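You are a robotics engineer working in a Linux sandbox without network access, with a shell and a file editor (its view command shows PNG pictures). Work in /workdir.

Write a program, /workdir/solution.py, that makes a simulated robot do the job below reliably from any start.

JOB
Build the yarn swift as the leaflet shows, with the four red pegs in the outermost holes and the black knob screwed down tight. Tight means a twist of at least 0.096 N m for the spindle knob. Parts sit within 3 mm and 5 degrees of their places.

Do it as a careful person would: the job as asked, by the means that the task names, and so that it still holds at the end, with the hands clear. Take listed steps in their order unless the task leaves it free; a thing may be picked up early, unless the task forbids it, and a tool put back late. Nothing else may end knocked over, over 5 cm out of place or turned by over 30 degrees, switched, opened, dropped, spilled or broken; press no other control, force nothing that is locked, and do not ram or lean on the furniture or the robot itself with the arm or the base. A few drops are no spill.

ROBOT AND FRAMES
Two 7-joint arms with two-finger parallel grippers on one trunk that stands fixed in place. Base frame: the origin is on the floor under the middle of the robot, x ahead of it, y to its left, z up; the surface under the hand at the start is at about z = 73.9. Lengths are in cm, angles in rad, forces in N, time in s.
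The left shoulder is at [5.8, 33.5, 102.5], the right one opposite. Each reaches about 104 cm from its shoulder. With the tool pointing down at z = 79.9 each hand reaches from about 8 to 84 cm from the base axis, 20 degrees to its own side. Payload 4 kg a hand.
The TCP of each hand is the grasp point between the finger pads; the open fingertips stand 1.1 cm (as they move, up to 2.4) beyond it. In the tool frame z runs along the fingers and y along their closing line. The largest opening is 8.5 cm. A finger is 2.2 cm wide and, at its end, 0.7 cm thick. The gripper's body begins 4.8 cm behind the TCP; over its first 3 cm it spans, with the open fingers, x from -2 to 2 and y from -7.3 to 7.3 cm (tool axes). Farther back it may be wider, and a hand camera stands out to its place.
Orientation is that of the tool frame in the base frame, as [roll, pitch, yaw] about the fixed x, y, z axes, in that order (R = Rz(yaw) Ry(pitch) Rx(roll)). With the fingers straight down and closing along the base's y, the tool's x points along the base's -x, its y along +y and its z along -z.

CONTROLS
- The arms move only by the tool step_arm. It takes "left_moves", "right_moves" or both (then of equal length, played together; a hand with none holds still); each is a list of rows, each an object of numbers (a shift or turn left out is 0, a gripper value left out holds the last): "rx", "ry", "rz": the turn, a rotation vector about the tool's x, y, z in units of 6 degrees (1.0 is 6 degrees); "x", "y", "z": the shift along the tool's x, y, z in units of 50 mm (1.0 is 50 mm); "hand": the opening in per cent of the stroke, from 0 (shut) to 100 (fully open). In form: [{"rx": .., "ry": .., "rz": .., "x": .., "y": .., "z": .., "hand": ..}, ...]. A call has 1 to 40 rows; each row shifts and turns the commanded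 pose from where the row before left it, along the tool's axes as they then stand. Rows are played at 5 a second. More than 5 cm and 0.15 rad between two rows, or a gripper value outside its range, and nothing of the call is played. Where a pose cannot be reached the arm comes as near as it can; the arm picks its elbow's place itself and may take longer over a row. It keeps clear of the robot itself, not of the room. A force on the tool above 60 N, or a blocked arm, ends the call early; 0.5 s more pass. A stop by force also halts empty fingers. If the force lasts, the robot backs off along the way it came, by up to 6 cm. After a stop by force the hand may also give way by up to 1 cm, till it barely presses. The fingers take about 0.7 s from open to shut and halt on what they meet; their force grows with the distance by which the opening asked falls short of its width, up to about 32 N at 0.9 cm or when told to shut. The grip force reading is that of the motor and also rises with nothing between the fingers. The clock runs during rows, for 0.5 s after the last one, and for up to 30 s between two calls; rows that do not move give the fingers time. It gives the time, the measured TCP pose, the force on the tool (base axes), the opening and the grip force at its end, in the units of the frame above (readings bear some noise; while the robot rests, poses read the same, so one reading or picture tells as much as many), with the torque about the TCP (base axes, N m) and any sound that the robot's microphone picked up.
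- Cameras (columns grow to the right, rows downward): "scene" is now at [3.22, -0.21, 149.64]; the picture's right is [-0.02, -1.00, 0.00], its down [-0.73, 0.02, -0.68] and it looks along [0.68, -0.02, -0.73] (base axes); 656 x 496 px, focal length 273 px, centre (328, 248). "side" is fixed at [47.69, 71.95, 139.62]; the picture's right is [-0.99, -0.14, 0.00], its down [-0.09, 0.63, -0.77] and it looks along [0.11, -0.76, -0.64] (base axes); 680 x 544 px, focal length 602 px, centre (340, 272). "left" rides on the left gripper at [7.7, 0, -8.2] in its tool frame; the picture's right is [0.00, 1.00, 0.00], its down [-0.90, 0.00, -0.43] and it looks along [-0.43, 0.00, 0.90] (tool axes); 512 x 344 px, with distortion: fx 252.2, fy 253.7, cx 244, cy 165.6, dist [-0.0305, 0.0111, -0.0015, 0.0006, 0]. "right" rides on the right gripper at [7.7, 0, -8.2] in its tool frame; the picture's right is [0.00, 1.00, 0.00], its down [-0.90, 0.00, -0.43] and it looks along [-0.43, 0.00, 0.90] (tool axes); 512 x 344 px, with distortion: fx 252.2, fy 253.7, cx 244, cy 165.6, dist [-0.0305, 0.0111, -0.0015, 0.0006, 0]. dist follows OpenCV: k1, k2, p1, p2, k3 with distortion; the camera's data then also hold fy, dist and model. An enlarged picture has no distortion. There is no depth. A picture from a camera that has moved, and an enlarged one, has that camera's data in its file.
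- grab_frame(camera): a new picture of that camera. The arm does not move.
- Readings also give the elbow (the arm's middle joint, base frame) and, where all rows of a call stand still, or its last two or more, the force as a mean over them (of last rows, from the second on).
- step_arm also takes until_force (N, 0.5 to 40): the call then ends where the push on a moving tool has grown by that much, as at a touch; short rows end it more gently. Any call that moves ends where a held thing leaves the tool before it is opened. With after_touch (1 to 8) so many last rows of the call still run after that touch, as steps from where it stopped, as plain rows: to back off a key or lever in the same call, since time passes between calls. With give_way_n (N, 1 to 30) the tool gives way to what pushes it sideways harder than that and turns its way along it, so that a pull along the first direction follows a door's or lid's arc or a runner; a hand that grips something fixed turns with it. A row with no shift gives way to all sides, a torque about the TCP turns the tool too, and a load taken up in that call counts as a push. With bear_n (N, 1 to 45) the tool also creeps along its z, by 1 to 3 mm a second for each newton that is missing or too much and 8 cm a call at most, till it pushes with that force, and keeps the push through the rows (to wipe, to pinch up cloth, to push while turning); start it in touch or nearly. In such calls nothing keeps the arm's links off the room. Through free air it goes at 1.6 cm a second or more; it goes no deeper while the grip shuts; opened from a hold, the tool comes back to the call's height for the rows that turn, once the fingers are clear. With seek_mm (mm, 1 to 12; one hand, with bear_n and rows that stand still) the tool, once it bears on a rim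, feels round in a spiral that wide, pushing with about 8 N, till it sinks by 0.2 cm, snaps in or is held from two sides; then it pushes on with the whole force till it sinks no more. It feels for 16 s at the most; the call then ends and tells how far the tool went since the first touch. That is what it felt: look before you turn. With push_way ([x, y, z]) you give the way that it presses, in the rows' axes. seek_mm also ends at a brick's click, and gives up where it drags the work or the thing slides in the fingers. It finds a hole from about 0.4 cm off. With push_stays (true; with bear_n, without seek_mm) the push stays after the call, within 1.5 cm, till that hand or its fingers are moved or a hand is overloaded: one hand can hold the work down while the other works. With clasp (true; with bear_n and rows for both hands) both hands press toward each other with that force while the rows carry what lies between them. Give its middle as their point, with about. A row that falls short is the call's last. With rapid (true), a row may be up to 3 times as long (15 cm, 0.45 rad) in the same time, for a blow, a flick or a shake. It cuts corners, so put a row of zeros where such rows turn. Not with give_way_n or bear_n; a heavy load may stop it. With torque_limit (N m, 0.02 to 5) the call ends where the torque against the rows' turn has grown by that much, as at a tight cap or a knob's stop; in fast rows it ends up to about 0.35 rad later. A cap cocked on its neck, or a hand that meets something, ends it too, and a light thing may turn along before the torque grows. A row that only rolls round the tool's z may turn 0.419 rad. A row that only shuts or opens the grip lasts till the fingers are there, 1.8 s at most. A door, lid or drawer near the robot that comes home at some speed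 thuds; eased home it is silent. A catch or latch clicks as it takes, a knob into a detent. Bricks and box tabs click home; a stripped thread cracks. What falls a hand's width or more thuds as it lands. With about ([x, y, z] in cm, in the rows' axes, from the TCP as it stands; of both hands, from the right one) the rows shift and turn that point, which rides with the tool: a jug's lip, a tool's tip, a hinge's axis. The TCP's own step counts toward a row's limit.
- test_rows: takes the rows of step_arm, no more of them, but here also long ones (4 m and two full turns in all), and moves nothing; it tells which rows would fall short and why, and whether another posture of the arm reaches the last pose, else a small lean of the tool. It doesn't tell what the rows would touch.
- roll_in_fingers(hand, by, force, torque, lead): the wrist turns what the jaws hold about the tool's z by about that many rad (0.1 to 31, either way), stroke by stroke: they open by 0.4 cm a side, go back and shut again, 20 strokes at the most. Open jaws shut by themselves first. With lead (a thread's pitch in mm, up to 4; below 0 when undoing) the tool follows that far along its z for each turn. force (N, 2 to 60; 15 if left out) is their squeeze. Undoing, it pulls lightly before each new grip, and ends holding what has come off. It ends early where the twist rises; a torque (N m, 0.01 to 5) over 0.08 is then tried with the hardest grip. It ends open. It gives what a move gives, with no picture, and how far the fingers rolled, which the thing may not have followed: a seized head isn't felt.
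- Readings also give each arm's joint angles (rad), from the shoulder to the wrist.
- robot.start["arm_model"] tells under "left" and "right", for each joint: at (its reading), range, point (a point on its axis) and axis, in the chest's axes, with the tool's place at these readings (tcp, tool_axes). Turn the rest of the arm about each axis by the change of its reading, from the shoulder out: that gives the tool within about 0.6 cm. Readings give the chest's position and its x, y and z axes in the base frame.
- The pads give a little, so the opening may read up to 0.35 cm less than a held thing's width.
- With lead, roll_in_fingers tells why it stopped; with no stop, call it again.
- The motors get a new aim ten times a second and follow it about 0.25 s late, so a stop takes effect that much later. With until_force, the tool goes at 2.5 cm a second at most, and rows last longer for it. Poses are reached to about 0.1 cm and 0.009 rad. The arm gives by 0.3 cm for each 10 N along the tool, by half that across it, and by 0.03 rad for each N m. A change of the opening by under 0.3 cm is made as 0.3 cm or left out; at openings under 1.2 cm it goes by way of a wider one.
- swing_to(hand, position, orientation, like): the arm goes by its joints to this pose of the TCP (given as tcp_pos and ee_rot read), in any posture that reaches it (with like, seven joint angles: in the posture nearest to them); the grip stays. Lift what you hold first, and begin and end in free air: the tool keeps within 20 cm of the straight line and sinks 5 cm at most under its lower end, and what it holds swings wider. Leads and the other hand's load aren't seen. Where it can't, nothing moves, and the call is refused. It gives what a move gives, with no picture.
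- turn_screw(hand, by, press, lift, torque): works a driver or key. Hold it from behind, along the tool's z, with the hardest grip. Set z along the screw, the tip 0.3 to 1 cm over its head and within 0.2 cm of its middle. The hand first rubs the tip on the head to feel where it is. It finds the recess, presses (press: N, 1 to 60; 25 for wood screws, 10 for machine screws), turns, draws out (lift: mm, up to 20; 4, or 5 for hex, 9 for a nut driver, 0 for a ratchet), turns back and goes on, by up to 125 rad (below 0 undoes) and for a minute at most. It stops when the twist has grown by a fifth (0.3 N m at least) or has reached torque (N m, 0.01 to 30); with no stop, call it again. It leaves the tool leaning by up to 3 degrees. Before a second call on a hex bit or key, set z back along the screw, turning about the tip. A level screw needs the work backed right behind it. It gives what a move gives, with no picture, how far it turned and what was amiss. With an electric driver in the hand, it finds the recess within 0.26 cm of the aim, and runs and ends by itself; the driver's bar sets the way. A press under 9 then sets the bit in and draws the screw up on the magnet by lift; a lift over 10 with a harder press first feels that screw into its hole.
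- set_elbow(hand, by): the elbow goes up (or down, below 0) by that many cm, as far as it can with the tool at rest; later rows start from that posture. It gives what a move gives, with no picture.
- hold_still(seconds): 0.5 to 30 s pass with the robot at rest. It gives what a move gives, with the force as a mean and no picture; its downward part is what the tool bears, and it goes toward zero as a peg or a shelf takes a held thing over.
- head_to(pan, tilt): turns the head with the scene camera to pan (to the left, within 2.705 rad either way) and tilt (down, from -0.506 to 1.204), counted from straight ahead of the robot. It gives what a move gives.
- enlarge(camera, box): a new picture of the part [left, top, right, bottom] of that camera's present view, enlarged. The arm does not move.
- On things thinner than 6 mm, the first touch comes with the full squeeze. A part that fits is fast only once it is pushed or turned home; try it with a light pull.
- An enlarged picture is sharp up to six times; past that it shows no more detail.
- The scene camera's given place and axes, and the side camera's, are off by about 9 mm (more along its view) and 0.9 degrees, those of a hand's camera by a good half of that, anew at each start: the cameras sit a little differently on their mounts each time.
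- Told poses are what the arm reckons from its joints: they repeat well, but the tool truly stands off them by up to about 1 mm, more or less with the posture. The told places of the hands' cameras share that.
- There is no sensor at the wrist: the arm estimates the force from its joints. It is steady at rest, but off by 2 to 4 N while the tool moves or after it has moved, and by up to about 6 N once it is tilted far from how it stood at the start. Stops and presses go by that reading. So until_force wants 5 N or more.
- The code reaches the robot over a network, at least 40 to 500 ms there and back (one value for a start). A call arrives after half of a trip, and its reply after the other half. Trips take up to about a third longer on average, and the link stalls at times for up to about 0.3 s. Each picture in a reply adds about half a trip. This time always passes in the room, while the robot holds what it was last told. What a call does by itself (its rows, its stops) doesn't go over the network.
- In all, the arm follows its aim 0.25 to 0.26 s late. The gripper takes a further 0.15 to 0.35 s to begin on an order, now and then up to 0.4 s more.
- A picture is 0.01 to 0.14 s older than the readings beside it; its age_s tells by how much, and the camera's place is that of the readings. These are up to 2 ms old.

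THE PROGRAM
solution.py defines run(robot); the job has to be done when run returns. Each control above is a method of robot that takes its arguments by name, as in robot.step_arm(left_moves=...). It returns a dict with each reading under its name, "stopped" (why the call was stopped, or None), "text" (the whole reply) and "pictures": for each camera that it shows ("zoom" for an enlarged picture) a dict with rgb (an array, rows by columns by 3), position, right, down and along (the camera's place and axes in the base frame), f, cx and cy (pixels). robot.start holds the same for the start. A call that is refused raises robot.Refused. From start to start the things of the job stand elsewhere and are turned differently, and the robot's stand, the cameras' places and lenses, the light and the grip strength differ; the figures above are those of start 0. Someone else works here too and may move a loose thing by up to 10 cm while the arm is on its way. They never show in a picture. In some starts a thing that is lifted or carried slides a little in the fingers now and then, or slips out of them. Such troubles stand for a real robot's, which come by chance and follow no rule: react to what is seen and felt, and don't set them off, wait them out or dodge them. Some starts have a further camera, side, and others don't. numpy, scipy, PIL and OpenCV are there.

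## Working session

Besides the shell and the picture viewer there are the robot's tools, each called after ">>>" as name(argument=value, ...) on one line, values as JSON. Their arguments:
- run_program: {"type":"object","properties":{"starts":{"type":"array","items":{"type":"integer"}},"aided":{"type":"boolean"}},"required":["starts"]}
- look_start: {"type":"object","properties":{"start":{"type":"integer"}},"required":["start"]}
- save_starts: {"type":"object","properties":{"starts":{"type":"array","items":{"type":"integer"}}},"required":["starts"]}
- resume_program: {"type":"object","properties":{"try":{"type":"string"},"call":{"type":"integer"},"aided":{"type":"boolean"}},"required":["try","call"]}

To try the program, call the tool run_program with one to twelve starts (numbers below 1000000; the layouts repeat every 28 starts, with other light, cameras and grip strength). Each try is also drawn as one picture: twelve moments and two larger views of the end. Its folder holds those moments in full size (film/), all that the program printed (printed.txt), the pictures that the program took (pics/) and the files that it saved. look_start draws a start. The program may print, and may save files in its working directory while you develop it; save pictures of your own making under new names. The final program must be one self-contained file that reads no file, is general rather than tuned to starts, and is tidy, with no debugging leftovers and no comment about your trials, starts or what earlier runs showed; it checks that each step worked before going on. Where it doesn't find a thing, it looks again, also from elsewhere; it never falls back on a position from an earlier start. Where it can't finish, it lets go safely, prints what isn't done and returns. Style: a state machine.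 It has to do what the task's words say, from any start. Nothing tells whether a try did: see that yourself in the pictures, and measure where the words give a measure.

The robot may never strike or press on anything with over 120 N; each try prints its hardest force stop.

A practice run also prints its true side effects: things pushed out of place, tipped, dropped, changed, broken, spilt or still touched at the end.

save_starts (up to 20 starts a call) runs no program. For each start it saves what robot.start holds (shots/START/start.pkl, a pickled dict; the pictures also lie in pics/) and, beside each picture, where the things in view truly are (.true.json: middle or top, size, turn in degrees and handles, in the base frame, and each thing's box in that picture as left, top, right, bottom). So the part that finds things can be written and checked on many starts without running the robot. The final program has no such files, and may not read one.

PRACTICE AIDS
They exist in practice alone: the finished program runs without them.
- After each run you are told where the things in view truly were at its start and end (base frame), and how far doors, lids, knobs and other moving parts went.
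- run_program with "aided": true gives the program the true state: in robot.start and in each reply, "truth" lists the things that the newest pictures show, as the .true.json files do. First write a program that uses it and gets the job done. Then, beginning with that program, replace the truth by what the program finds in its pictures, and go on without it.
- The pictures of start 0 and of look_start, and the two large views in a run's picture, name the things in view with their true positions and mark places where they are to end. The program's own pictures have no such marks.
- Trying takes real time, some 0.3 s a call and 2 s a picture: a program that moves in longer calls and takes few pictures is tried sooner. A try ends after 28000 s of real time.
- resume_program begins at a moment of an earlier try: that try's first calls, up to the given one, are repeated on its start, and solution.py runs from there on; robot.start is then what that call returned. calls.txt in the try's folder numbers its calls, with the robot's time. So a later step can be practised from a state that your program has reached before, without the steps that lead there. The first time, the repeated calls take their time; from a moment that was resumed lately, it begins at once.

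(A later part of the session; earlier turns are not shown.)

```bash
cd /workdir && cat src/a_geom.py src/b_parts.py src/c_fit.py
```

```text
"""Builds the yarn swift: collar, pale arm, dark arm, knob, then the four pegs.

The head camera finds the parts; the hand cameras, calibrated on the arms of
the kit, measure them closely by fitting their outlines to the pictures.  Each
pick and each placement is planned for reach and clearance and then checked.
Lengths are in cm and angles in rad; a pose is a 4 x 4 matrix in the base frame.
"""
import contextlib
import copy
import enum
import itertools
import math
from typing import NamedTuple

import cv2
import numpy as np
from scipy.spatial import ConvexHull
from scipy.spatial.transform import Rotation

DEG = np.pi / 180
UP = np.array([0.0, 0.0, 1.0])


class Setback(Exception):
    """A step did not work; the robot looks round anew and takes it up again."""


# ---------------------------------------------------------------- geometry

def turn(vector):
    return cv2.Rodrigues(np.asarray(vector, float))[0]


def turn_vector(axes):
    return Rotation.from_matrix(axes).as_rotvec()


def pose(place=(0, 0, 0), axes=np.eye(3)):
    matrix = np.eye(4)
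    matrix[:3, :3], matrix[:3, 3] = axes, place
    return matrix


def carried(matrix, points):
    return np.asarray(points) @ matrix[:3, :3].T + matrix[:3, 3]


def seen_from(frame, placed):
    return np.linalg.inv(frame) @ placed


def level(angle):
    return np.array([np.cos(angle), np.sin(angle), 0.0])


def bearing(vector):
    return np.arctan2(vector[1], vector[0])


def tipping(axis, heading):
    """The angle by which an axis leans from the upright toward the heading."""
    return np.arctan2(axis @ level(heading), axis[2])


def nearest(angle, to, period=2 * np.pi):
    return to + (angle - to + period / 2) % period - period / 2


def length(vectors):
    return np.linalg.norm(vectors, axis=-1)


def line(start, end, spacing):
    return np.linspace(start, end, int(length(np.subtract(end, start)) / spacing) + 2)


def around(point, reach):
    return point + reach * np.vstack([np.eye(3), -np.eye(3)])


def ring(radius, height, count=48):
    angles = np.arange(count) * 2 * np.pi / count
    return np.c_[radius * np.cos(angles), radius * np.sin(angles), np.full(count, height)]


def cheapest(entries):
    """Entries that begin with their cost, in its order."""
    return sorted(entries, key=lambda entry: entry[0])


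def tool_axes(heading, lean):
    """Fingers down, the camera looking toward `heading`; `lean` swings the fingertips that way."""
    x, y, out, down = math.cos(heading), math.sin(heading), math.sin(lean), math.cos(lean)
    return np.array([[-x * down, -y, x * out], [-y * down, x, y * out], [-out, 0, -down]])


class Solid:
    """A convex body, given by its corners."""

    def __init__(self, corners):
        self.corners = np.asarray(corners, float)
        self.planes = np.unique(ConvexHull(self.corners).equations.round(6), axis=0)

    def blocks(self, eye, points, margin=0.0, beyond=1.0):
        """Which lines of sight from the eye to the points pass through the body."""
        outside = self.planes[:, :3] @ eye + self.planes[:, 3] - margin
        rate = (points - eye) @ self.planes[:, :3].T
        crossing = -outside / np.where(abs(rate) < 1e-9, 1e-9, rate)
        enters = np.where(rate < -1e-9, crossing, 0).max(1)
        leaves = np.where(rate < -1e-9, beyond, crossing).min(1)
        return enters < leaves


def solve(errors, spread, start=None, rounds=3):
    """Robust least squares: `errors` come in units of their noise, `spread` is each unknown's prior."""
    spread = np.asarray(spread, float)
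    unknowns = np.zeros(len(spread)) if start is None else np.array(start, float)
    free = np.flatnonzero(spread)
    for _ in range(rounds):
        error, weight = errors(unknowns)
        steps = np.eye(len(spread))[free] * 1e-4
        slopes = np.array([errors(unknowns + step)[0] - error for step in steps]) / 1e-4
        weighted = slopes * weight / (1 + error ** 2)
        prior = spread[free] ** -2
        unknowns[free] -= np.linalg.solve(weighted @ slopes.T + np.diag(prior),
                                          weighted @ error + prior * unknowns[free])
    return unknowns


# ---------------------------------------------------------------- the kit, at its nominal size

BAR_LENGTH, BAR_WIDTH, BAR_HEIGHT = 42.0, 3.05, 1.72
HOLE_PLACES, HOLE_RADIUS, BORE_RADIUS, NOTCH = (11.46, 15.28, 19.1), 0.508, 0.468, 1.6
FOOT_RADIUS, FOOT_HEIGHT, SPINDLE_TOP = 7.17, 2.26, 6.98
COLLAR_HEIGHT, KNOB_HEIGHT, PEG_HEIGHT, TENON = 1.52, 2.89, 8.56, 1.23

# Turned parts: convex pieces, each a list of (radius, height) from the bottom up.
PROFILES = {
    "foot": [[(FOOT_RADIUS, 0.58), (FOOT_RADIUS, 1.86), (6.8, FOOT_HEIGHT)],
             [(0.38, FOOT_HEIGHT), (0.38, SPINDLE_TOP)]],
    "collar": [[(1.585, 0), (1.63, 0.05), (1.63, 1.47), (1.585, COLLAR_HEIGHT)]],
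    "knob": [[(1.04, 0), (1.04, 1.53)], [(1.58, 1.53), (1.58, 2.6), (1.31, KNOB_HEIGHT)]],
    "peg": [[(0.35, 0), (0.48, 0.15), (0.48, TENON)], [(0.868, TENON), (0.727, 7.2)],
            [(0.727, 7.2), (0.895, 7.62), (0.858, 8.16), (0.49, PEG_HEIGHT)]],
    "stand": [[(3.1, -0.2), (3.1, TENON)]],  # a peg's share of the block that it comes in
}


class Part:
    """One thing of the kit; its origin is the middle of its underside."""

    def __init__(self, kind, placed, scale):
        self.kind, self.pose, self.scale = kind, placed, scale
        self.quality = 0.0

    @property
    def place(self):
        return self.pose[:3, 3]

    @property
    def axis(self):
        return self.pose[:3, 2]

    @property
    def middle(self):
        return self.world(UP * self.height / 2)

    @property
    def upright(self):
        return self.axis[2] > 0.99

    @property
    def shape(self):
        """Points all over its outside."""
        return self.world(self.skin)

    @property
    def close_up(self):
        """What a close look at it has to show."""
        return np.vstack([self.world(self.focus), around(self.middle, max(3.0, self.height / 2))])

    def at(self, placed):
        twin = copy.copy(self)
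        twin.pose = placed
        return twin

    def world(self, points):
        return carried(self.pose, np.asarray(points) * self.scale)

    def local(self, points):
        return carried(np.linalg.inv(self.pose), points) / self.scale

    def moved(self, shift=(0, 0, 0), spin=np.eye(3), about=np.zeros(3)):
        return self.at(pose(about + shift - spin @ about, spin) @ self.pose)

    def hides(self, eye, points):
        eye, points = self.local(eye), self.local(points)
        return np.any([solid.blocks(eye, points, 0.15) for solid in self.solids], axis=0)


class Turned(Part):
    """The foot, the collar, the knob or a peg."""
    SOLIDS = {kind: [Solid(np.vstack([ring(*point) for point in piece])) for piece in pieces]
              for kind, pieces in PROFILES.items()}

    def __init__(self, kind, placed, scale):
        super().__init__(kind, placed, scale)
        self.solids, self.height = self.SOLIDS[kind], PROFILES[kind][-1][-1][1]
        rings = [ring(radius, height, 8 + int(5 * radius)) for piece in PROFILES[kind]
                 for lower, upper in zip(piece, piece[1:]) for radius, height in line(lower, upper, 1.5)]
        self.skin = np.vstack([np.zeros(3), *rings])
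        self.focus = self.skin[self.skin[:, 2] < 3]

    def columns(self):
        """What it takes up, seen from above: rows of two end points, a radius and the height of the top."""
        return [[*self.world(UP * piece[0][1])[:2], *self.world(UP * piece[-1][1])[:2],
                 max(piece)[0] * self.scale, self.world(solid.corners)[:, 2].max()]
                for piece, solid in zip(PROFILES[self.kind], self.solids)]

    def headings(self):
        """The headings with which a hand can hold it, its axis lying flat between the pads."""
        if abs(self.axis[2]) > 0.99:
            return np.arange(36) * 10 * DEG
        return bearing(self.axis) + np.array([0, np.pi])

    def outline(self, view):
        """Points on the edges that the view should show, and the edges' directions."""
        eye = self.local(view.eye)
        points, tangents = [], []
        for solid in self.solids:
            pixels = view.project(self.world(solid.corners)).astype(np.float32)
            order = cv2.convexHull(pixels, returnPoints=False).ravel()
            order = np.r_[order, order[0]]
            run = np.r_[0, np.cumsum(length(np.diff(pixels[order], axis=0)))]
            marks = np.linspace(0, run[-1], int(np.clip(run[-1] / 4, 24, 140)), endpoint=False)
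            side = np.searchsorted(run, marks, "right") - 1
            first, step = solid.corners[order[side]], np.diff(solid.corners[order], axis=0)[side]
            rim = first + step * ((marks - run[side]) / np.diff(run)[side])[:, None]
            free = np.ones(len(rim), bool)
            for other in self.solids:
                if other is not solid:
                    free &= ~other.blocks(eye, rim, 0.02, beyond=9.0)
            points.append(rim[free])
            tangents.append(step[free])
        if self.kind == "collar" and not 0 < eye[2] < COLLAR_HEIGHT:
            bore = ring(BORE_RADIUS, COLLAR_HEIGHT - 0.05 if eye[2] > 0 else 0.05, 36)
            points.append(bore)
            tangents.append(np.cross(UP, bore))
        if self.kind == "peg" and eye[2] - PEG_HEIGHT > 0.4 * length(eye[:2]):
            crown = ring(0.49, PEG_HEIGHT, 30)
            points.append(crown)
            tangents.append(np.cross(UP, crown))
        return np.vstack(points), np.vstack(tangents)


class Bar(Part):
    """One of the two arms, along its x axis: "pale" is notched above, "dark" below."""
    height = BAR_HEIGHT
    solids = [Solid(list(itertools.product((-BAR_LENGTH / 2, BAR_LENGTH / 2),
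                                           (-BAR_WIDTH / 2, BAR_WIDTH / 2), (0, BAR_HEIGHT))))]
    holes = np.array([(side * x, 0, BAR_HEIGHT) for side in (-1, 1) for x in HOLE_PLACES])
    skin = np.vstack([line(corner, corner * (-1, 1, 1), 1.0) for corner in solids[0].corners[:4]])
    focus = solids[0].corners * (0.15, 1, 1)

    @property
    def heading(self):
        return bearing(self.pose[:3, 0])

    def columns(self):
        stops = self.world(line((0.5 - BAR_LENGTH / 2, 0, BAR_HEIGHT), (BAR_LENGTH / 2 - 0.5, 0, BAR_HEIGHT), 15))
        return [[*start[:2], *end[:2], BAR_WIDTH / 2 * self.scale, max(start[2], end[2])]
                for start, end in zip(stops, stops[1:])]

    def headings(self):
        return self.heading + np.array([0, np.pi])

    def outline(self, view):
        eye = self.local(view.eye)
        x, y = BAR_LENGTH / 2, BAR_WIDTH / 2
        faces = [((end * x, 0.2 - y), (end * x, y - 0.2), end * eye[0] - x) for end in (-1, 1)]
        faces += [((end * (NOTCH + 0.3), side * y), (end * (x - 0.2), side * y), side * eye[1] - y)
                  for end in (-1, 1) for side in (-1, 1)]
        edges = [ring(HOLE_RADIUS, 0) + hole for hole in self.holes]
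        if self.kind == "dark" or abs(eye[0]) < 1.3 * eye[2]:
            edges.append(ring(BORE_RADIUS, BAR_HEIGHT / 2 if self.kind == "pale" else BAR_HEIGHT))
        on_rings = sum(map(len, edges))
        for start, end, before in faces:  # of a face seen at a grazing angle, either edge may show
            heights = (0, BAR_HEIGHT) if before > 0.15 * eye[2] else (BAR_HEIGHT,) * int(before < 0.025 * eye[2])
            edges += [line((*start, height), (*end, height), 0.2) for height in heights]
        points, tangents = np.vstack(edges), np.vstack([np.gradient(edge, axis=0) for edge in edges])
        pixels_apart = np.where(np.arange(1, len(points)) < on_rings, 2.5, 10)
        run = np.cumsum(length(np.diff(view.project(self.world(points)), axis=0)) / pixels_apart)
        spaced = np.flatnonzero(np.diff(run // 1)) + 1
        return points[spaced], tangents[spaced]


def new_part(kind, placed, scale):
    return (Turned if kind in PROFILES else Bar)(kind, placed, scale)


# ---------------------------------------------------------------- the gripper

WIDE_OPEN = 8.5
PAD = 1.1  # half the width of a finger

# For each kind: the height at which it is held, its width there, and how far the fingertips go past that.
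GRIPS = {"foot": (5.0, 0.76, 2.0), "collar": (0.76, 3.26, 0.5), "knob": (2.07, 3.16, 0.7), "peg": (4.4, 1.6, 2.0),
         "pale": (0.86, BAR_WIDTH, 0.5), "dark": (0.86, BAR_WIDTH, 0.5)}
BAR_GRIP = 3.3  # an arm is held this far from its middle, so that the camera sees the spindle's hole


def fingertip(opening):
    """How far the fingertips stand beyond the TCP."""
    return np.sqrt(5.715 ** 2 - ((opening - 1.25) / 2) ** 2) - 3.315


def gripper_pieces(opening):
    """Half of the hand as prisms along the tool's x: (x from, x to, outline in y and z)."""
    pad, tip = opening / 2, fingertip(opening)
    return [
        (-PAD, PAD, [(pad, tip - 3.75), (pad, tip), (pad + 0.75, tip), (pad + 0.75, tip - 3.75)]),
        (-0.8, 0.8, [(pad + 0.7, tip - 4), (pad + 0.7, tip - 0.6), (pad + 1.4, tip - 0.6),
                     (pad + 1.7, tip - 4)]),
        (-1.5, 1.5, [(pad + 0.3, tip - 5.6), (pad + 0.3, tip - 3.6), (pad + 1.8, tip - 3.6),
                     (pad + 3.1, tip - 4.3), (7.0, -6.6), (7.0, -8)]),
        (-2.0, 2.0, [(0, -8), (0, -4.8), (3.8, -4.8), (3.8, -8)]),
        (-5.6, -3.0, [(0, -12.3), (0, -8.5), (1.5, -8.5), (1.5, -12.3)]),
        (6.5, 10.1, [(0, -11.7), (0, -8), (1.5, -8), (1.5, -11.7)]),
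        (3.7, 8.1, [(0, -19), (0, -13.8), (5, -13.8), (5, -19)]),
    ]


def gripper_skin(opening):
    """Points all over the hand and its wrist, in the tool's frame."""
    hand = [(x, side * y, z) for back, front, outline in gripper_pieces(opening) for side in (-1, 1)
            for start, end in zip(outline, outline[1:] + outline[:1]) for y, z in line(start, end, 1.6)[1:]
            for x in np.linspace(back, front, int((front - back) / 1.6) + 2)]
    return np.vstack([hand, *(ring(np.interp(back, (13, 14, 28), (4, 4.8, 5.6)), -back, 18)
                              for back in range(8, 37, 2))])


class Fingers:
    """The fingers of a hand, as something that stands in a camera's way."""

    def __init__(self, tool, opening):
        self.to_tool = np.linalg.inv(tool)
        self.solids = [Solid([(x, side * y, z) for x in (back, front) for y, z in outline])
                       for back, front, outline in gripper_pieces(opening)[:3] for side in (-1, 1)]

    def hides(self, eye, points):
        eye, points = carried(self.to_tool, eye), carried(self.to_tool, points)
        return np.any([solid.blocks(eye, points, 0.2) for solid in self.solids], axis=0)


# ---------------------------------------------------------------- pictures and outline fitting

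class View:
    """A picture without distortion, with its camera and what stands in its way."""

    def __init__(self, picture, camera):
        axes = np.c_[picture["right"], picture["down"], picture["along"]]
        self.told = pose(picture["position"], Rotation.from_matrix(axes).as_matrix())
        self.focal, self.centre = picture["f"], np.array([picture["cx"], picture["cy"]])
        self.rgb = np.sqrt(cv2.GaussianBlur(picture["rgb"].astype(np.float32) ** 2, (0, 0), 0.8))
        self.size = np.array(self.rgb.shape[1::-1])
        self.camera, self.hidden_by = camera, camera.hidden_by

    @property
    def frame(self):
        return self.told @ self.camera.error

    @property
    def eye(self):
        return self.frame[:3, 3]

    def depth(self, points):
        return (points - self.eye) @ self.frame[:3, 2]

    def project(self, points, frame=None):
        frame = self.frame if frame is None else frame
        seen = (points - frame[:3, 3]) @ frame[:3, :3]
        return seen[..., :2] / np.maximum(seen[..., 2:], 0.5) * self.focal + self.centre

    def on_plane(self, pixels, height):
        flat = (np.asarray(pixels, float) - self.centre) / self.focal
        rays = flat @ self.frame[:3, :2].T + self.frame[:3, 2]
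        return self.eye + rays * (height - self.eye[2]) / np.minimum(rays[..., 2:], -1e-3)

    def sample(self, pixels, image=None):
        return cv2.remap(self.rgb if image is None else image, pixels.astype(np.float32), None,
                         cv2.INTER_LINEAR, borderMode=cv2.BORDER_REPLICATE)

    def shows(self, points, hidden_by=()):
        pixels = self.project(points)
        shown = (self.depth(points) > 3) & np.all((pixels > 3) & (pixels < self.size - 4), axis=1)
        for thing in (*self.hidden_by, *hidden_by):
            if shown.any():
                shown[shown] = ~thing.hides(self.eye, points[shown])
        return shown


class Camera:
    """A camera of the robot; `error` is how it truly sits against its told pose."""

    def __init__(self, robot, name):
        self.robot, self.name = robot, name
        self.error, self.hidden_by = np.eye(4), []
        self.lens = View(robot.start["pictures"][name], self)
        self.told = self.lens.told

    def look(self, points=None):
        """A new view: the whole, or enlarged to show these points."""
        size = self.lens.size
        corner, span = np.zeros(2), size
        if points is not None:
            pixels = np.clip(self.lens.project(points, self.told @ self.error), 0, size)
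            span = size * np.clip(1.25 * max(np.ptp(pixels, axis=0) / size) + 0.04, 1 / 6, 1)
            corner = np.clip((pixels.min(0) + pixels.max(0) - span) / 2, 0, size - span)
        box = [int(edge) for edge in (*corner, *(corner + span))]
        view = View(self.robot.enlarge(camera=self.name, box=box)["pictures"]["zoom"], self)
        self.told = view.told
        return view


class Edges:
    """The visible outline of a part in one view, and where the picture has edges near it."""
    CONTRAST = 1.5  # grey levels a pixel

    def __init__(self, part, view, hidden_by):
        points, tangents = part.outline(view)
        shown = view.shows(part.world(points), hidden_by)
        self.view, self.points = view, points[shown]
        self.world = part.world(self.points)
        self.pixels = view.project(self.world)
        along = view.project(part.world(self.points + 0.01 * tangents[shown])) - self.pixels
        self.normals = along[:, ::-1] * (1, -1) / np.maximum(length(along), 1e-9)[:, None]
        self.grain = view.depth(self.world) / view.focal  # cm a pixel
        self.noise = np.maximum(0.5, (0.04 if part.kind == "knob" else 0.02) / self.grain)

    def support(self, motions, trials, coarseness):
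        """How well each trial, a mix of the outline's motions, lays it on edges of the right direction."""
        shrink = float(min(1, np.median(self.grain) / coarseness))
        image = cv2.resize(self.view.rgb, None, fx=shrink, fy=shrink, interpolation=cv2.INTER_AREA)
        du, dv = np.gradient(image, axis=1), np.gradient(image, axis=0)
        uu, uv, vv = (du * du).sum(2), (du * dv).sum(2), (dv * dv).sum(2)
        whole = uu + vv + 4 * self.CONTRAST ** 2
        shares = [(c * c * uu + 2 * c * s * uv + s * s * vv) / whole for c, s, _ in ring(1, 0, 24)[:12]]
        maps = np.array([cv2.GaussianBlur(np.pad(share ** 4, 1), (0, 0), 0.8) for share in shares])
        bins = np.rint(np.arctan2(*self.normals.T[::-1]) * 12 / np.pi).astype(int) % 12
        total, stride = np.zeros(len(trials)), len(bins) // 100 + 1
        for index in range(0, len(bins), stride):
            pixels = self.view.project(self.world[index] + trials @ motions[:, index])
            u, v = np.clip((pixels + 0.5) * shrink + 1, 0, np.array(image.shape[1::-1]) + 1).astype(int).T
            total += maps[bins[index], v, u]
        return total * stride

    def match(self, reach):
        """Finds, across the outline, the likeliest edge within `reach` cm."""
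        width = np.maximum(reach / self.grain, 3 * self.noise + 0.5)
        steps = np.arange(-int(width.max()) - 2, int(width.max()) + 3)
        spots = self.pixels[:, None] + steps[:, None] * self.normals[:, None]
        sideways = self.normals[:, None, ::-1] * (1.5, -1.5)
        left, right = self.view.sample(spots + sideways), self.view.sample(spots - sideways)
        light = (left ** 2 + right ** 2 + self.view.sample(spots) ** 2) / 3  # a lens blurs light, not grey levels
        across = length(np.gradient(light, axis=1)) / np.sqrt(4 * light.mean((1, 2)) + 1)[:, None]
        peak = (across[:, 1:-1] > across[:, :-2]) & (across[:, 1:-1] >= across[:, 2:])
        peak &= (across > np.maximum(self.CONTRAST, length(left - right) / 2))[:, 1:-1]
        merit = peak * np.sqrt(across[:, 1:-1]) * np.maximum(0, 1.2 - (steps[1:-1] / width[:, None]) ** 2)
        rows, best = np.arange(len(merit)), merit.argmax(1) + 1
        before, top, after = (across[rows, best + k] for k in (-1, 0, 1))
        offset = steps[best] + 0.5 * (after - before) / np.maximum(2 * top - before - after, 1e-6)
        self.found = merit.max(1) > 0
        self.targets = self.pixels + np.where(self.found, offset, 0)[:, None] * self.normals
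        return self

    def errors(self, part):
        miss = self.view.project(part.world(self.points)) - self.targets
        return (miss * self.normals).sum(1) / self.noise


def likely_changes(outlines, moved, spread, count):
    """Searches a grid over all that `spread` allows for the few best changes of pose."""
    motions = [np.array([moved(step).world(edges.points) - edges.world for step in np.diag(spread) * 1e-3]) * 1e3
               for edges in outlines]
    across = np.hstack([((edges.view.project(edges.world + motion * 1e-3) - edges.pixels) * edges.normals).sum(2)
                        * edges.grain * 1e3 for edges, motion in zip(outlines, motions)])
    sizes, ways = np.linalg.eigh(across @ across.T / across.shape[1])
    sizes = np.sqrt(np.maximum(sizes, 1e-12))
    coarseness = max(0.04, 0.7 * np.median(outlines[0].grain))
    while np.prod(2 * (2.5 * sizes // coarseness) + 1) > 30000:
        coarseness *= 1.15
    grid = np.stack(np.meshgrid(*[np.arange(-n, n + 1) for n in 2.5 * sizes // coarseness]), -1).reshape(-1, 6)
    grid = grid[length(grid * coarseness / sizes) < 2.7]
    trials = (grid * coarseness / sizes) @ ways.T
    score = sum(edges.support(motion, trials, coarseness * 1.2) for edges, motion in zip(outlines, motions))
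    best = []
    while len(best) < count and score.max() > 0:
        best.append(trials[score.argmax()] * spread)
        score[length(grid - grid[score.argmax()]) < 2.5] = 0
    return best


def fit(part, views, shift, tilt=(0, 0, 0), axes=np.eye(3), about=None, hidden_by=(), tries=3):
    """The part, moved so that its outline lies on the views' edges; the share that does is its quality.

    `shift` and `tilt` tell how far it may be off along and about `axes`, which stand at `about`.
    """
    about = part.middle if about is None else about
    spread = np.r_[shift, tilt]

    def moved(change):
        return part.moved(axes @ change[:3], turn(axes @ change[3:]), about)

    def outlines(change):
        every = [Edges(moved(change), view, hidden_by) for view in views]
        return [edges for edges in every if len(edges.points) >= 12]

    def refined(change):
        for width in (0.2, 0.14, 0.1, 0.06, 0.06):
            matches = [edges.match(width) for edges in outlines(change)]
            if not matches:
                return 0.0, change
            found, ease = np.concatenate([edges.found for edges in matches]), width / 0.06

            def errors(trial):
                there = moved(trial)
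                return np.concatenate([edges.errors(there) for edges in matches]) / ease, found * 0.2 * ease ** 2

            change = solve(errors, spread, change, rounds=2)
        return np.mean(found / (1 + (errors(change)[0] / 2) ** 4)), change

    def merit(outcome):
        return outcome[0] - 0.01 * np.sum((outcome[1] / np.maximum(spread, 1e-9)) ** 2)

    first = outlines(np.zeros(6))
    starts = [np.zeros(6)] + (likely_changes(first, moved, spread, tries) if first and tries else [])
    quality, change = max(map(refined, starts), key=merit)
    result = moved(change)
    result.quality = float(quality)
    return result
```

```bash
cd /workdir && cat src/d_calib.py src/e_find.py src/f_arm.py
```

```text
# ---------------------------------------------------------------- calibration

def calibrate_hand(camera, seen, bar):
    """Sets the camera's error so that the edges seen in its views agree on the bar.

    Returns the bar with its true scale; its quality is the worst view's agreement.
    """
    found = np.concatenate([edges.found for edges in seen])

    def adjusted(change):
        camera.error = pose(change[:3], turn(change[3:6]))
        there = bar.moved(change[6:9], turn(UP * change[9]), bar.place)
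        there.scale = bar.scale * (1 + change[10])
        return there

    change = np.zeros(11)
    for ease in (60, 20, 6, 2):
        def errors(trial):
            there = adjusted(trial)
            return np.concatenate([edges.errors(there) for edges in seen]) / ease, found * 0.04 * ease ** 2

        change = solve(errors, [0.4, 0.4, 0.8] + [0.5 * DEG] * 3 + [2, 2, 2, 3 * DEG, 0.04], change)
    result = adjusted(change)
    result.quality = float(min(np.mean(abs(edges.errors(result)[edges.found]) < 4) for edges in seen))
    return result


def calibrate_head(view, sightings, bars):
    """Sets the camera's error so that the bars, as it saw them, come to lie where the hands measured them."""
    pixels = view.project(np.vstack([sighting.world(Bar.holes) for sighting in sightings]))
    holes = np.vstack([bar.world(Bar.holes * np.sign(np.cos(bar.heading - sighting.heading) * np.r_[1, 0, 0] + UP))
                       for bar, sighting in zip(bars, sightings)])

    def errors(change):
        frame = view.told @ pose(change[:3], turn(change[3:]))
        miss = (view.project(holes, frame) - pixels) * view.depth(holes)[:, None] / view.focal
        return miss.ravel() / ease, ease ** 2 * 30

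    change = None
    for ease in (3, 0.3):
        change = solve(errors, [0.6, 0.6, 1.2] + [0.6 * DEG] * 3, change)
    view.camera.error = pose(change[:3], turn(change[3:]))


# ---------------------------------------------------------------- the work place

CELL = 0.25  # cm a pixel in views from above
TRAY_HALF, RIM_HEIGHT, RIM_WIDTH, TRAY_FLOOR = (15.0, 40.5), 0.45, 0.9, 0.6
BEHIND_TRAY = 15  # the hands keep within this of the tray's far side, clear of the leaflet

# Log of red over green, of blue over green and of brightness, each against the mat's: middle and spread.
COLOURS = {
    "mat": ((0, 0, 0), (0.08, 0.09, 0.5)),
    "foot": ((0.38, -0.18, 0.65), (0.17, 0.2, 0.35)),
    "pale": ((0.38, -0.16, 0.7), (0.17, 0.2, 0.35)),
    "dark": ((0.42, 0.0, 0.0), (0.2, 0.2, 0.35)),
    "collar": ((0.12, 0.22, 0.9), (0.14, 0.2, 0.4)),
    "knob": ((0.15, 0.24, -0.3), (0.14, 0.15, 0.7)),
    "peg": ((1.3, 0, -0.2), (0.42, 9, 0.9)),
}


def tones(rgb):
    logs = np.log(rgb + 6)
    return np.stack([logs[..., 0] - logs[..., 1], logs[..., 2] - logs[..., 1], np.log(rgb.mean(-1) + 6)], -1)


def likeness(against_mat, kind):
    middle, spread = COLOURS[kind]
    return np.exp(-0.5 * length((against_mat - middle) / spread) ** 2).astype(np.float32)


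def plan_grid(centre, heading, half, cell=CELL):
    """Places on a level rectangle, as a picture whose columns run along `heading`."""
    along, across = np.meshgrid(*[cell * np.arange(-int(size / cell), int(size / cell) + 1) for size in half],
                                indexing="ij")
    return centre + along[..., None] * level(heading) + across[..., None] * level(heading + np.pi / 2)


class Tray:
    """The green mat: its middle, the heading of its short side and its half sizes."""

    def __init__(self, view, height):
        grid, offsets = plan_grid((65, 0, height), 0, (40, 85)), plan_grid(np.zeros(3), 0, (50, 50))
        seen = tones(view.sample(view.project(grid)))
        self.half, best = np.array(TRAY_HALF), -np.inf
        for heading in np.arange(-40, 41, 2) * DEG:  # the mat is less red than the table round it
            margin = (self.half - abs(offsets @ turn(UP * heading))[..., :2]).min(-1)
            inner, outer = margin > 0, (margin < 0) & (margin > -5)
            contrast = cv2.filter2D(seen[..., 0], -1, outer / outer.sum() - inner / inner.sum())
            if contrast.max() > best:
                best, self.centre, self.heading = contrast.max(), grid.reshape(-1, 3)[contrast.argmax()], heading
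        mat = self.margin(grid) > 0
        for _ in range(3):
            green = likeness(seen - np.median(seen[mat], axis=0), "mat") * (self.margin(grid) > -3)
            mat = cv2.morphologyEx(green, cv2.MORPH_OPEN, np.ones((3, 3))) > 0.2
            if not mat.any():
                raise Setback("the tray is not in sight")
            corners = cv2.boxPoints(cv2.minAreaRect(grid[mat][:, :2].astype(np.float32)))
            short, long = sorted(np.diff(corners[:3], axis=0), key=length)
            self.centre, self.heading = np.r_[corners.mean(0), height], nearest(bearing(short), 0, np.pi)
            self.half = np.array([length(short), length(long)]) / 2
        if max(abs(self.half / TRAY_HALF - 1)) > 0.15:
            raise Setback("the tray is not seen whole")

    def grid(self, beyond, cell=CELL):
        return plan_grid(self.centre, self.heading, self.half + beyond, cell)

    def margin(self, points):
        """How far inside the rim the points lie."""
        return (self.half - abs((points - self.centre) @ turn(UP * self.heading))[..., :2]).min(-1)

    def floor(self, points):
        """The height of the mat, the rim or the table under the points."""
        margin = self.margin(points)
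        return self.centre[2] + np.where(margin > 0, 0, np.where(margin > -RIM_WIDTH, RIM_HEIGHT, -TRAY_FLOOR))

    def surfaced(self, part, eye):
        """A part that was fitted too deep, brought up onto the mat or the table along the line of sight."""
        sunk = self.centre[2] - TRAY_FLOOR * (self.margin(part.shape).min() < -RIM_WIDTH) - part.shape[:, 2].min()
        return part.moved((eye - part.middle) * max(sunk, 0) / (eye - part.middle)[2])


class Obstacles:
    """The tray and things on it, as upright columns to keep clear of."""

    def __init__(self, tray, things):
        rows = np.array([column for thing in things for column in thing.columns()]).reshape(-1, 6)
        self.starts, ends = rows[:, :2] @ (1, 1j), rows[:, 2:4] @ (1, 1j)
        self.tray, self.runs, self.radii, self.tops = tray, ends - self.starts + 1e-6, rows[:, 4], rows[:, 5]

    def beside(self, points):
        """How far each point lies outside each column, seen from above."""
        offsets = points[:, None, :2] @ (1, 1j) - self.starts
        return abs(offsets - np.clip((offsets * self.runs ** -1).real, 0, 1) * self.runs) - self.radii

    def room(self, points):
        """The least gap between the points and the columns, with some allowance for sideways errors."""
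        behind = self.tray.half[0] + BEHIND_TRAY - ((points - self.tray.centre) @ level(self.tray.heading)).max()
        low = points[points[:, 2] < self.tops.max(initial=0) + 4]
        return np.maximum(self.beside(low) - 0.25, low[:, 2:] - self.tops).min(initial=behind)

    def ground(self, points, margin=0.0):
        """The height of the highest thing under each point, or within `margin` of it."""
        return np.maximum(self.tray.floor(points), ((self.beside(points) < margin) * self.tops).max(1, initial=0))

    def rise(self, points, margin):
        """How far the points have to go up to clear everything by `margin`."""
        return max(0.0, (self.ground(points, margin) + margin - points[:, 2]).max())


# ---------------------------------------------------------------- finding things

SURE, CLEAR = 0.6, 0.72  # the share of a part's outline that has to show, and that leaves no doubt

# Length, width and height of the patch that each thing makes.
PATCHES = {"foot": (14, 14, 2), "pale": (42, 3.2, 1.5), "dark": (42, 3.2, 1.5),
           "collar": (3.2, 3.2, 1), "knob": (3.2, 3.2, 1.7), "peg": (7, 1.6, 0.9)}
LOOK_ALIKES = {"peg": "peg", "knob": "dark"}


def sure(part):
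    if part.quality < SURE:
        raise Setback(f"the {part.kind} is not seen clearly")
    return part


def first_clear(fits):
    """Of ever wider fits, the first that is clearly right, or else the best."""
    best = None
    for part in fits:
        best = part if best is None or part.quality > best.quality else best
        if best.quality > CLEAR:
            break
    return sure(best)


def patches(kind, view, tray, known, count):
    """Middles and headings of the likeliest patches of the kind's colour and size, apart from known things."""
    long, wide, height = PATCHES[kind]
    mat = tray.grid(-2, 2.0).reshape(-1, 3)
    mat = mat[view.shows(mat, known)]
    if len(mat) < 10:
        return []
    image = likeness(tones(view.rgb) - np.median(tones(view.sample(view.project(mat)[None]))[0], axis=0), kind)
    for part in known:
        for corners in (part.world(solid.corners) for solid in part.solids):
            if LOOK_ALIKES.get(kind) == part.kind and view.depth(corners).min() > 3:
                cv2.fillConvexPoly(image, cv2.convexHull(view.project(corners).round().astype(np.int32)), 0)
    grid = tray.grid(BEHIND_TRAY + 5) + UP * height
    above = view.sample(view.project(grid), np.pad(image[1:-1, 1:-1], 1))
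    offsets = plan_grid(np.zeros(3), tray.heading, [long / 2 + 1.75] * 2)
    headings = np.arange(0, np.pi, wide / long / 2) if long > wide else np.zeros(1)
    scores = []
    for heading in headings:
        along, across = abs(offsets @ level(heading)), abs(offsets @ level(heading + np.pi / 2))
        outside = np.hypot(np.maximum(along - (long - wide) / 2, 0), across) - wide / 2
        inner, outer = outside < -0.2, (outside > 0.4) & (outside < 1.5)
        scores.append(cv2.filter2D(above, -1, (inner / inner.sum() - outer / outer.sum()).astype(np.float32)))
    score, way = np.max(scores, axis=0), np.argmax(scores, axis=0)
    found = []
    while len(found) < count and score.max() > 0.12:
        peak = np.unravel_index(score.argmax(), score.shape)
        found.append((grid[peak], headings[way[peak]]))
        along, across = (abs((grid - grid[peak]) @ level(found[-1][1] + quarter)) for quarter in (0, np.pi / 2))
        score[(along < 0.7 * long) & (across < wide)] = 0
    return found


def attitudes(kind, heading):
    """The ways in which a kind of thing may rest, the usual one first: its axes and the height of its middle."""
    def tipped(towards, angle=90):
        return turn(UP * towards) @ turn([0, angle * DEG, 0])

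    if kind == "collar":
        return [(np.eye(3), COLLAR_HEIGHT / 2)] + [(tipped(step * 30 * DEG), 1.63) for step in range(6)]
    if kind == "knob":
        return ([(tipped(0, angle), KNOB_HEIGHT / 2) for angle in (0, 180)]
                + [(tipped(step * 30 * DEG, 82), 1.5) for step in range(12)])
    if kind == "peg":
        return [(np.eye(3), PEG_HEIGHT / 2 + 0.1), (tipped(heading), 0.88), (tipped(heading + np.pi), 0.88)]
    return [(np.eye(3), SPINDLE_TOP / 2)] if kind == "foot" else [(tipped(heading, 0), BAR_HEIGHT / 2)]


def settle(part, views, shift, hidden_by, height=0.3):
    """Fits a part that rests somewhere near where it is thought to be."""
    spread = (shift, shift, height)
    if isinstance(part, Bar):
        tilt = np.array([3 * height, 3 * height, 3 * shift]) * DEG
        return fit(part, views, spread, tilt, part.pose[:3, :3], hidden_by=hidden_by)
    if abs(part.axis[2]) > 0.99:
        return fit(part, views, spread, hidden_by=hidden_by)
    return fit(part, views, spread, (0, 5 * DEG, 10 * DEG), turn(UP * bearing(part.axis)), hidden_by=hidden_by)


def fit_whole_bar(bar, view, shift, axes):
    """Fits a bar that may be a hole or more out of place along its length."""
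    step = (HOLE_PLACES[1] - HOLE_PLACES[0]) * bar.pose[:3, 0]
    for sides in ([0], [-1, 0, 1], [0]):
        bar = max((fit(bar.moved(side * step), [view], shift, [1.2 * DEG] * 3, axes) for side in sides),
                  key=lambda part: part.quality)
    return bar


def identify(kind, patch, view, tray, scale, known):
    """The best fitting part at a patch, resting on the first surface along that line of sight."""
    spot, heading = patch
    ground = Obstacles(tray, [thing for thing in known if thing.kind in ("foot", "pale", "dark")]).ground
    best = None
    for axes, height in attitudes(kind, heading):
        part = new_part(kind, pose(axes=axes), scale)
        seen_at = PATCHES[kind][2] if kind == "foot" else height * scale
        for base in sorted({*ground(line(spot, view.on_plane(view.project(spot), spot[2] + 10), 1.0))}):
            middle = view.on_plane(view.project(spot), base + seen_at)
            if abs(ground(middle[None], 0.5)[0] - base) < 1.1:
                there = part.moved(middle + UP * (height * scale - seen_at) - part.middle)
                there = settle(there, [view], 0.7, known, 1.2 if isinstance(part, Bar) else 0.4)
                there.quality -= 0.06 * (not there.upright)
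                best = there if best is None or there.quality > best.quality else best
        if best and best.quality > CLEAR:
            break
    return best


def search(camera, whole, kind, tray, scale, known, doubted=()):
    """A thing of this kind that the camera sees apart from the known ones, or None."""
    found = patches(kind, whole, tray, known, 3)
    for patch in sorted(found, key=lambda patch: any(length((patch[0] - spot)[:2]) < 3 for spot in doubted)):
        long, wide, _ = PATCHES[kind]
        ends = patch[0] + np.outer((-1, 1), level(patch[1])) * (long - wide) / 2
        view = camera.look(np.vstack([around(end, wide / 2 + 1.5) for end in ends]))
        part = identify(kind, patch, view, tray, scale, known)
        if part and part.quality > (SURE / 2 if kind == "foot" else SURE - 0.05):  # the cross may hide half of the foot
            return tray.surfaced(part, view.eye)
    return None


# ---------------------------------------------------------------- the arms

class Stance(NamedTuple):
    """A pose of the tool with its fingers closing along a level line."""
    place: np.ndarray
    heading: float
    lean: float

    @property
    def tool(self):
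        return pose(self.place, tool_axes(self.heading, self.lean))

    def shifted(self, by):
        return self._replace(place=self.place + by)

    def at_least(self, height):
        return self.shifted(UP * max(0, height - self.place[2]))

    def way_to(self, goal, step, swing):
        turned = np.hypot(goal.heading - self.heading, goal.lean - self.lean)
        count = int(max(length(goal.place - self.place) / step, turned / swing)) + 1
        return [Stance(*(a + (b - a) * k / count for a, b in zip(self, goal))) for k in range(1, count + 1)]


def row(shift=np.zeros(3), spin=np.zeros(3)):
    return dict(zip(("x", "y", "z", "rx", "ry", "rz"), np.r_[shift / 5, spin / (6 * DEG)].tolist()))


class Arm:
    """One arm with its camera; `load` is the part that it holds, posed in the tool's frame."""
    UPPER_ARM, FOREARM, HAND = 42.1, 31.45, 31.0
    REACH, ROLL, LEAST_BEND, MOST_BEND = 71.0, 130 * DEG, 15 * DEG, 110 * DEG
    FINEST_SHIFT, FINEST_TILT = 0.075, 0.4 * DEG  # poses are reached only to about a millimetre and half a degree

    def __init__(self, robot, side):
        self.robot, self.side, self.sign = robot, side, 1 if side == "left" else -1
        self.shoulder = np.array([6.0, 33.3 * self.sign, 102.5])
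        self.rest = Stance(np.array([30.0, 55.0 * self.sign, 105.0]), np.pi + self.sign * 20 * DEG, 0.0)
        self.camera, self.mount, self.load = Camera(robot, side), None, None
        self.read(robot.start)

    def read(self, reply):
        place, angles, self.opening, joints = (np.array(reply[f"{self.side}_{name}"], float)
                                               for name in ("tcp_pos", "ee_rot", "width", "joint angles"))
        tool = pose(place, Rotation.from_euler("xyz", angles).as_matrix())
        flipped = abs(joints[4]) > np.pi / 2
        self.twisted = flipped or abs(joints[2]) > 2
        heading = nearest(bearing(tool[:3, 1]) - np.pi / 2, self.inward(place) - self.sign * joints[6] * (not flipped))
        self.stance = Stance(place, heading, np.arcsin(tool[:3, 2] @ level(heading)))
        self.mount = seen_from(tool, self.camera.told) if self.mount is None else self.mount
        self.camera.told = tool @ self.mount
        self.camera.hidden_by = [Fingers(tool, self.opening)]
        return reply

    @property
    def tool(self):
        """The tool's pose by the last reading or, more finely, by the last picture of the hand's camera."""
        return self.camera.told @ np.linalg.inv(self.mount)

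    @property
    def held(self):
        return self.load.at(self.tool @ self.load.pose)

    @held.setter
    def held(self, part):
        self.load = part.at(seen_from(self.tool, part.pose))

    def span(self, point):
        return length((point - self.shoulder)[..., :2])

    def inward(self, point):
        """The heading at which the wrist's roll is in the middle of its range."""
        return bearing(point - self.shoulder) + np.pi

    def standing(self, place, heading, lean):
        return Stance(place, nearest(heading, self.inward(place)), lean)

    def wrist(self, stance):
        """The wrist's place, from the shoulder."""
        return stance.place - self.HAND * stance.tool[:3, 2] - self.shoulder

    def stretch(self, stance):
        return length(self.wrist(stance))

    def bend(self, stance):
        """By how much the hand points lower than the forearm, with the elbow up."""
        wrist, stretch, fingers = self.wrist(stance), self.stretch(stance), stance.tool[:3, 2]
        cosine = (stretch ** 2 + self.FOREARM ** 2 - self.UPPER_ARM ** 2) / (2 * stretch * self.FOREARM)
        return np.arcsin(wrist[2] / stretch) + np.arcsin(np.clip(cosine, -1, 1)) + tipping(-fingers, bearing(wrist))

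    def raised(self, stance, height):
        """The stance at this height at least, leaning back on the way up as far as the arm needs."""
        high = stance.at_least(height)
        leans = np.linspace(stance.lean, stance.lean - 2 * DEG * (high.place[2] - stance.place[2]), 8)
        return next((option for option in (high._replace(lean=lean) for lean in leans)
                     if self.bend(option) < self.MOST_BEND and self.stretch(option) < self.REACH), high)

    def reaches(self, stance, rise=8.0):
        return (abs(stance.heading - self.inward(stance.place)) < self.ROLL
                and self.stretch(stance) > 28 and self.stretch(stance.shifted(UP * rise)) < self.REACH)

    def rows(self, stances, step, swing):
        rows, tool = [], self.tool
        for start, end in zip((self.stance, *stances), stances):
            for stance in start.way_to(end, step, swing):
                change, tool = seen_from(tool, stance.tool), stance.tool
                rows.append(row(change[:3, 3], turn_vector(change[:3, :3])))
        return rows

    def can_pass(self, *stances):
        reply = self.robot.test_rows(**{f"{self.side}_moves": self.rows(stances, 12, 0.5)[:40]})
        return "every row is in reach" in reply["text"]

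    def step(self, rows, **options):
        return self.read(self.robot.step_arm(**{f"{self.side}_moves": rows}, **options))["stopped"]

    def play(self, rows, touch=None):
        """Plays the rows and comes to rest; with `touch` (N), returns True where it stopped at a contact."""
        rows = rows + [row()] * 3
        for first in range(0, len(rows), 40):
            stopped = self.step(rows[first:first + 40], **({"until_force": touch} if touch else {}))
            self.check_load()
            if stopped and touch:
                return True
            if stopped:
                raise Setback(f"the {self.side} arm was stopped: {stopped}")
        return False

    def move(self, *stances, step=3.0, touch=None):
        touched = self.play(self.rows(stances, step, 0.13), touch)
        if not touched and length(self.stance.place - stances[-1].place) > 1.2:
            raise Setback(f"the {self.side} arm fell short")

    def retire(self, height):
        """Goes up and to rest, with its joints in their usual posture."""
        self.play(self.rows([self.raised(self.stance, height)], 3.0, 0.13))
        direct = self.can_pass(self.rest)
        if direct:
            self.move(self.rest, step=4.0)
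        if self.twisted or not direct:
            self.untwist()
            self.move(self.rest, step=4.0)

    def untwist(self):
        """Straightens the wrist, so that the joints can swing back while the hand hardly moves."""
        straight = Stance(self.shoulder + (45, 0, 14), np.pi, -65 * DEG)
        self.play(self.rows([self.stance._replace(place=straight.place), straight], 4.0, 0.13))
        self.read(self.robot.swing_to(hand=self.side, position=straight.place.tolist(), like=[0, 0, 0, 2, 0, 0, 0],
                                      orientation=Rotation.from_matrix(straight.tool[:3, :3]).as_euler("xyz").tolist()))

    def nudge(self, shift=np.zeros(3), spin=np.zeros(3)):
        """A small step that leaves the rest of the commanded pose just as it is."""
        self.play([row(shift @ self.tool[:3, :3], spin @ self.tool[:3, :3])])

    def align(self, axis, shift=np.zeros(3)):
        """A small step that also tilts the load about its lower end, if it is out of line with the axis."""
        spin = np.cross(self.held.axis, axis)
        spin *= length(spin) > self.FINEST_TILT
        self.nudge(shift + np.cross(spin, self.tool[:3, 3] - self.held.place), spin)

    def trim(self, aside):
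        """Moves the load's lower end sideways, a peg's the last bit by a slight tilt; False if it is there."""
        if length(aside) > self.FINEST_SHIFT:
            self.nudge(aside)
        elif length(aside) > 0.03 and self.load.kind == "peg":
            self.nudge(spin=np.cross(aside, UP) / (self.tool[2, 3] - self.held.place[2]))
        else:
            return False
        return True

    def grip(self, *openings):
        if abs(self.opening - openings[-1]) > 0.3:
            self.step([{"hand": 100 * opening / WIDE_OPEN} for opening in openings])

    def holds(self):
        return abs(self.opening - GRIPS[self.load.kind][1] * self.load.scale) < 0.5

    def check_load(self):
        if self.load and not self.holds():
            raise Setback(f"the {self.load.kind} is not in the hand")

    def wait(self, seconds):
        self.read(self.robot.hold_still(seconds=seconds))
```

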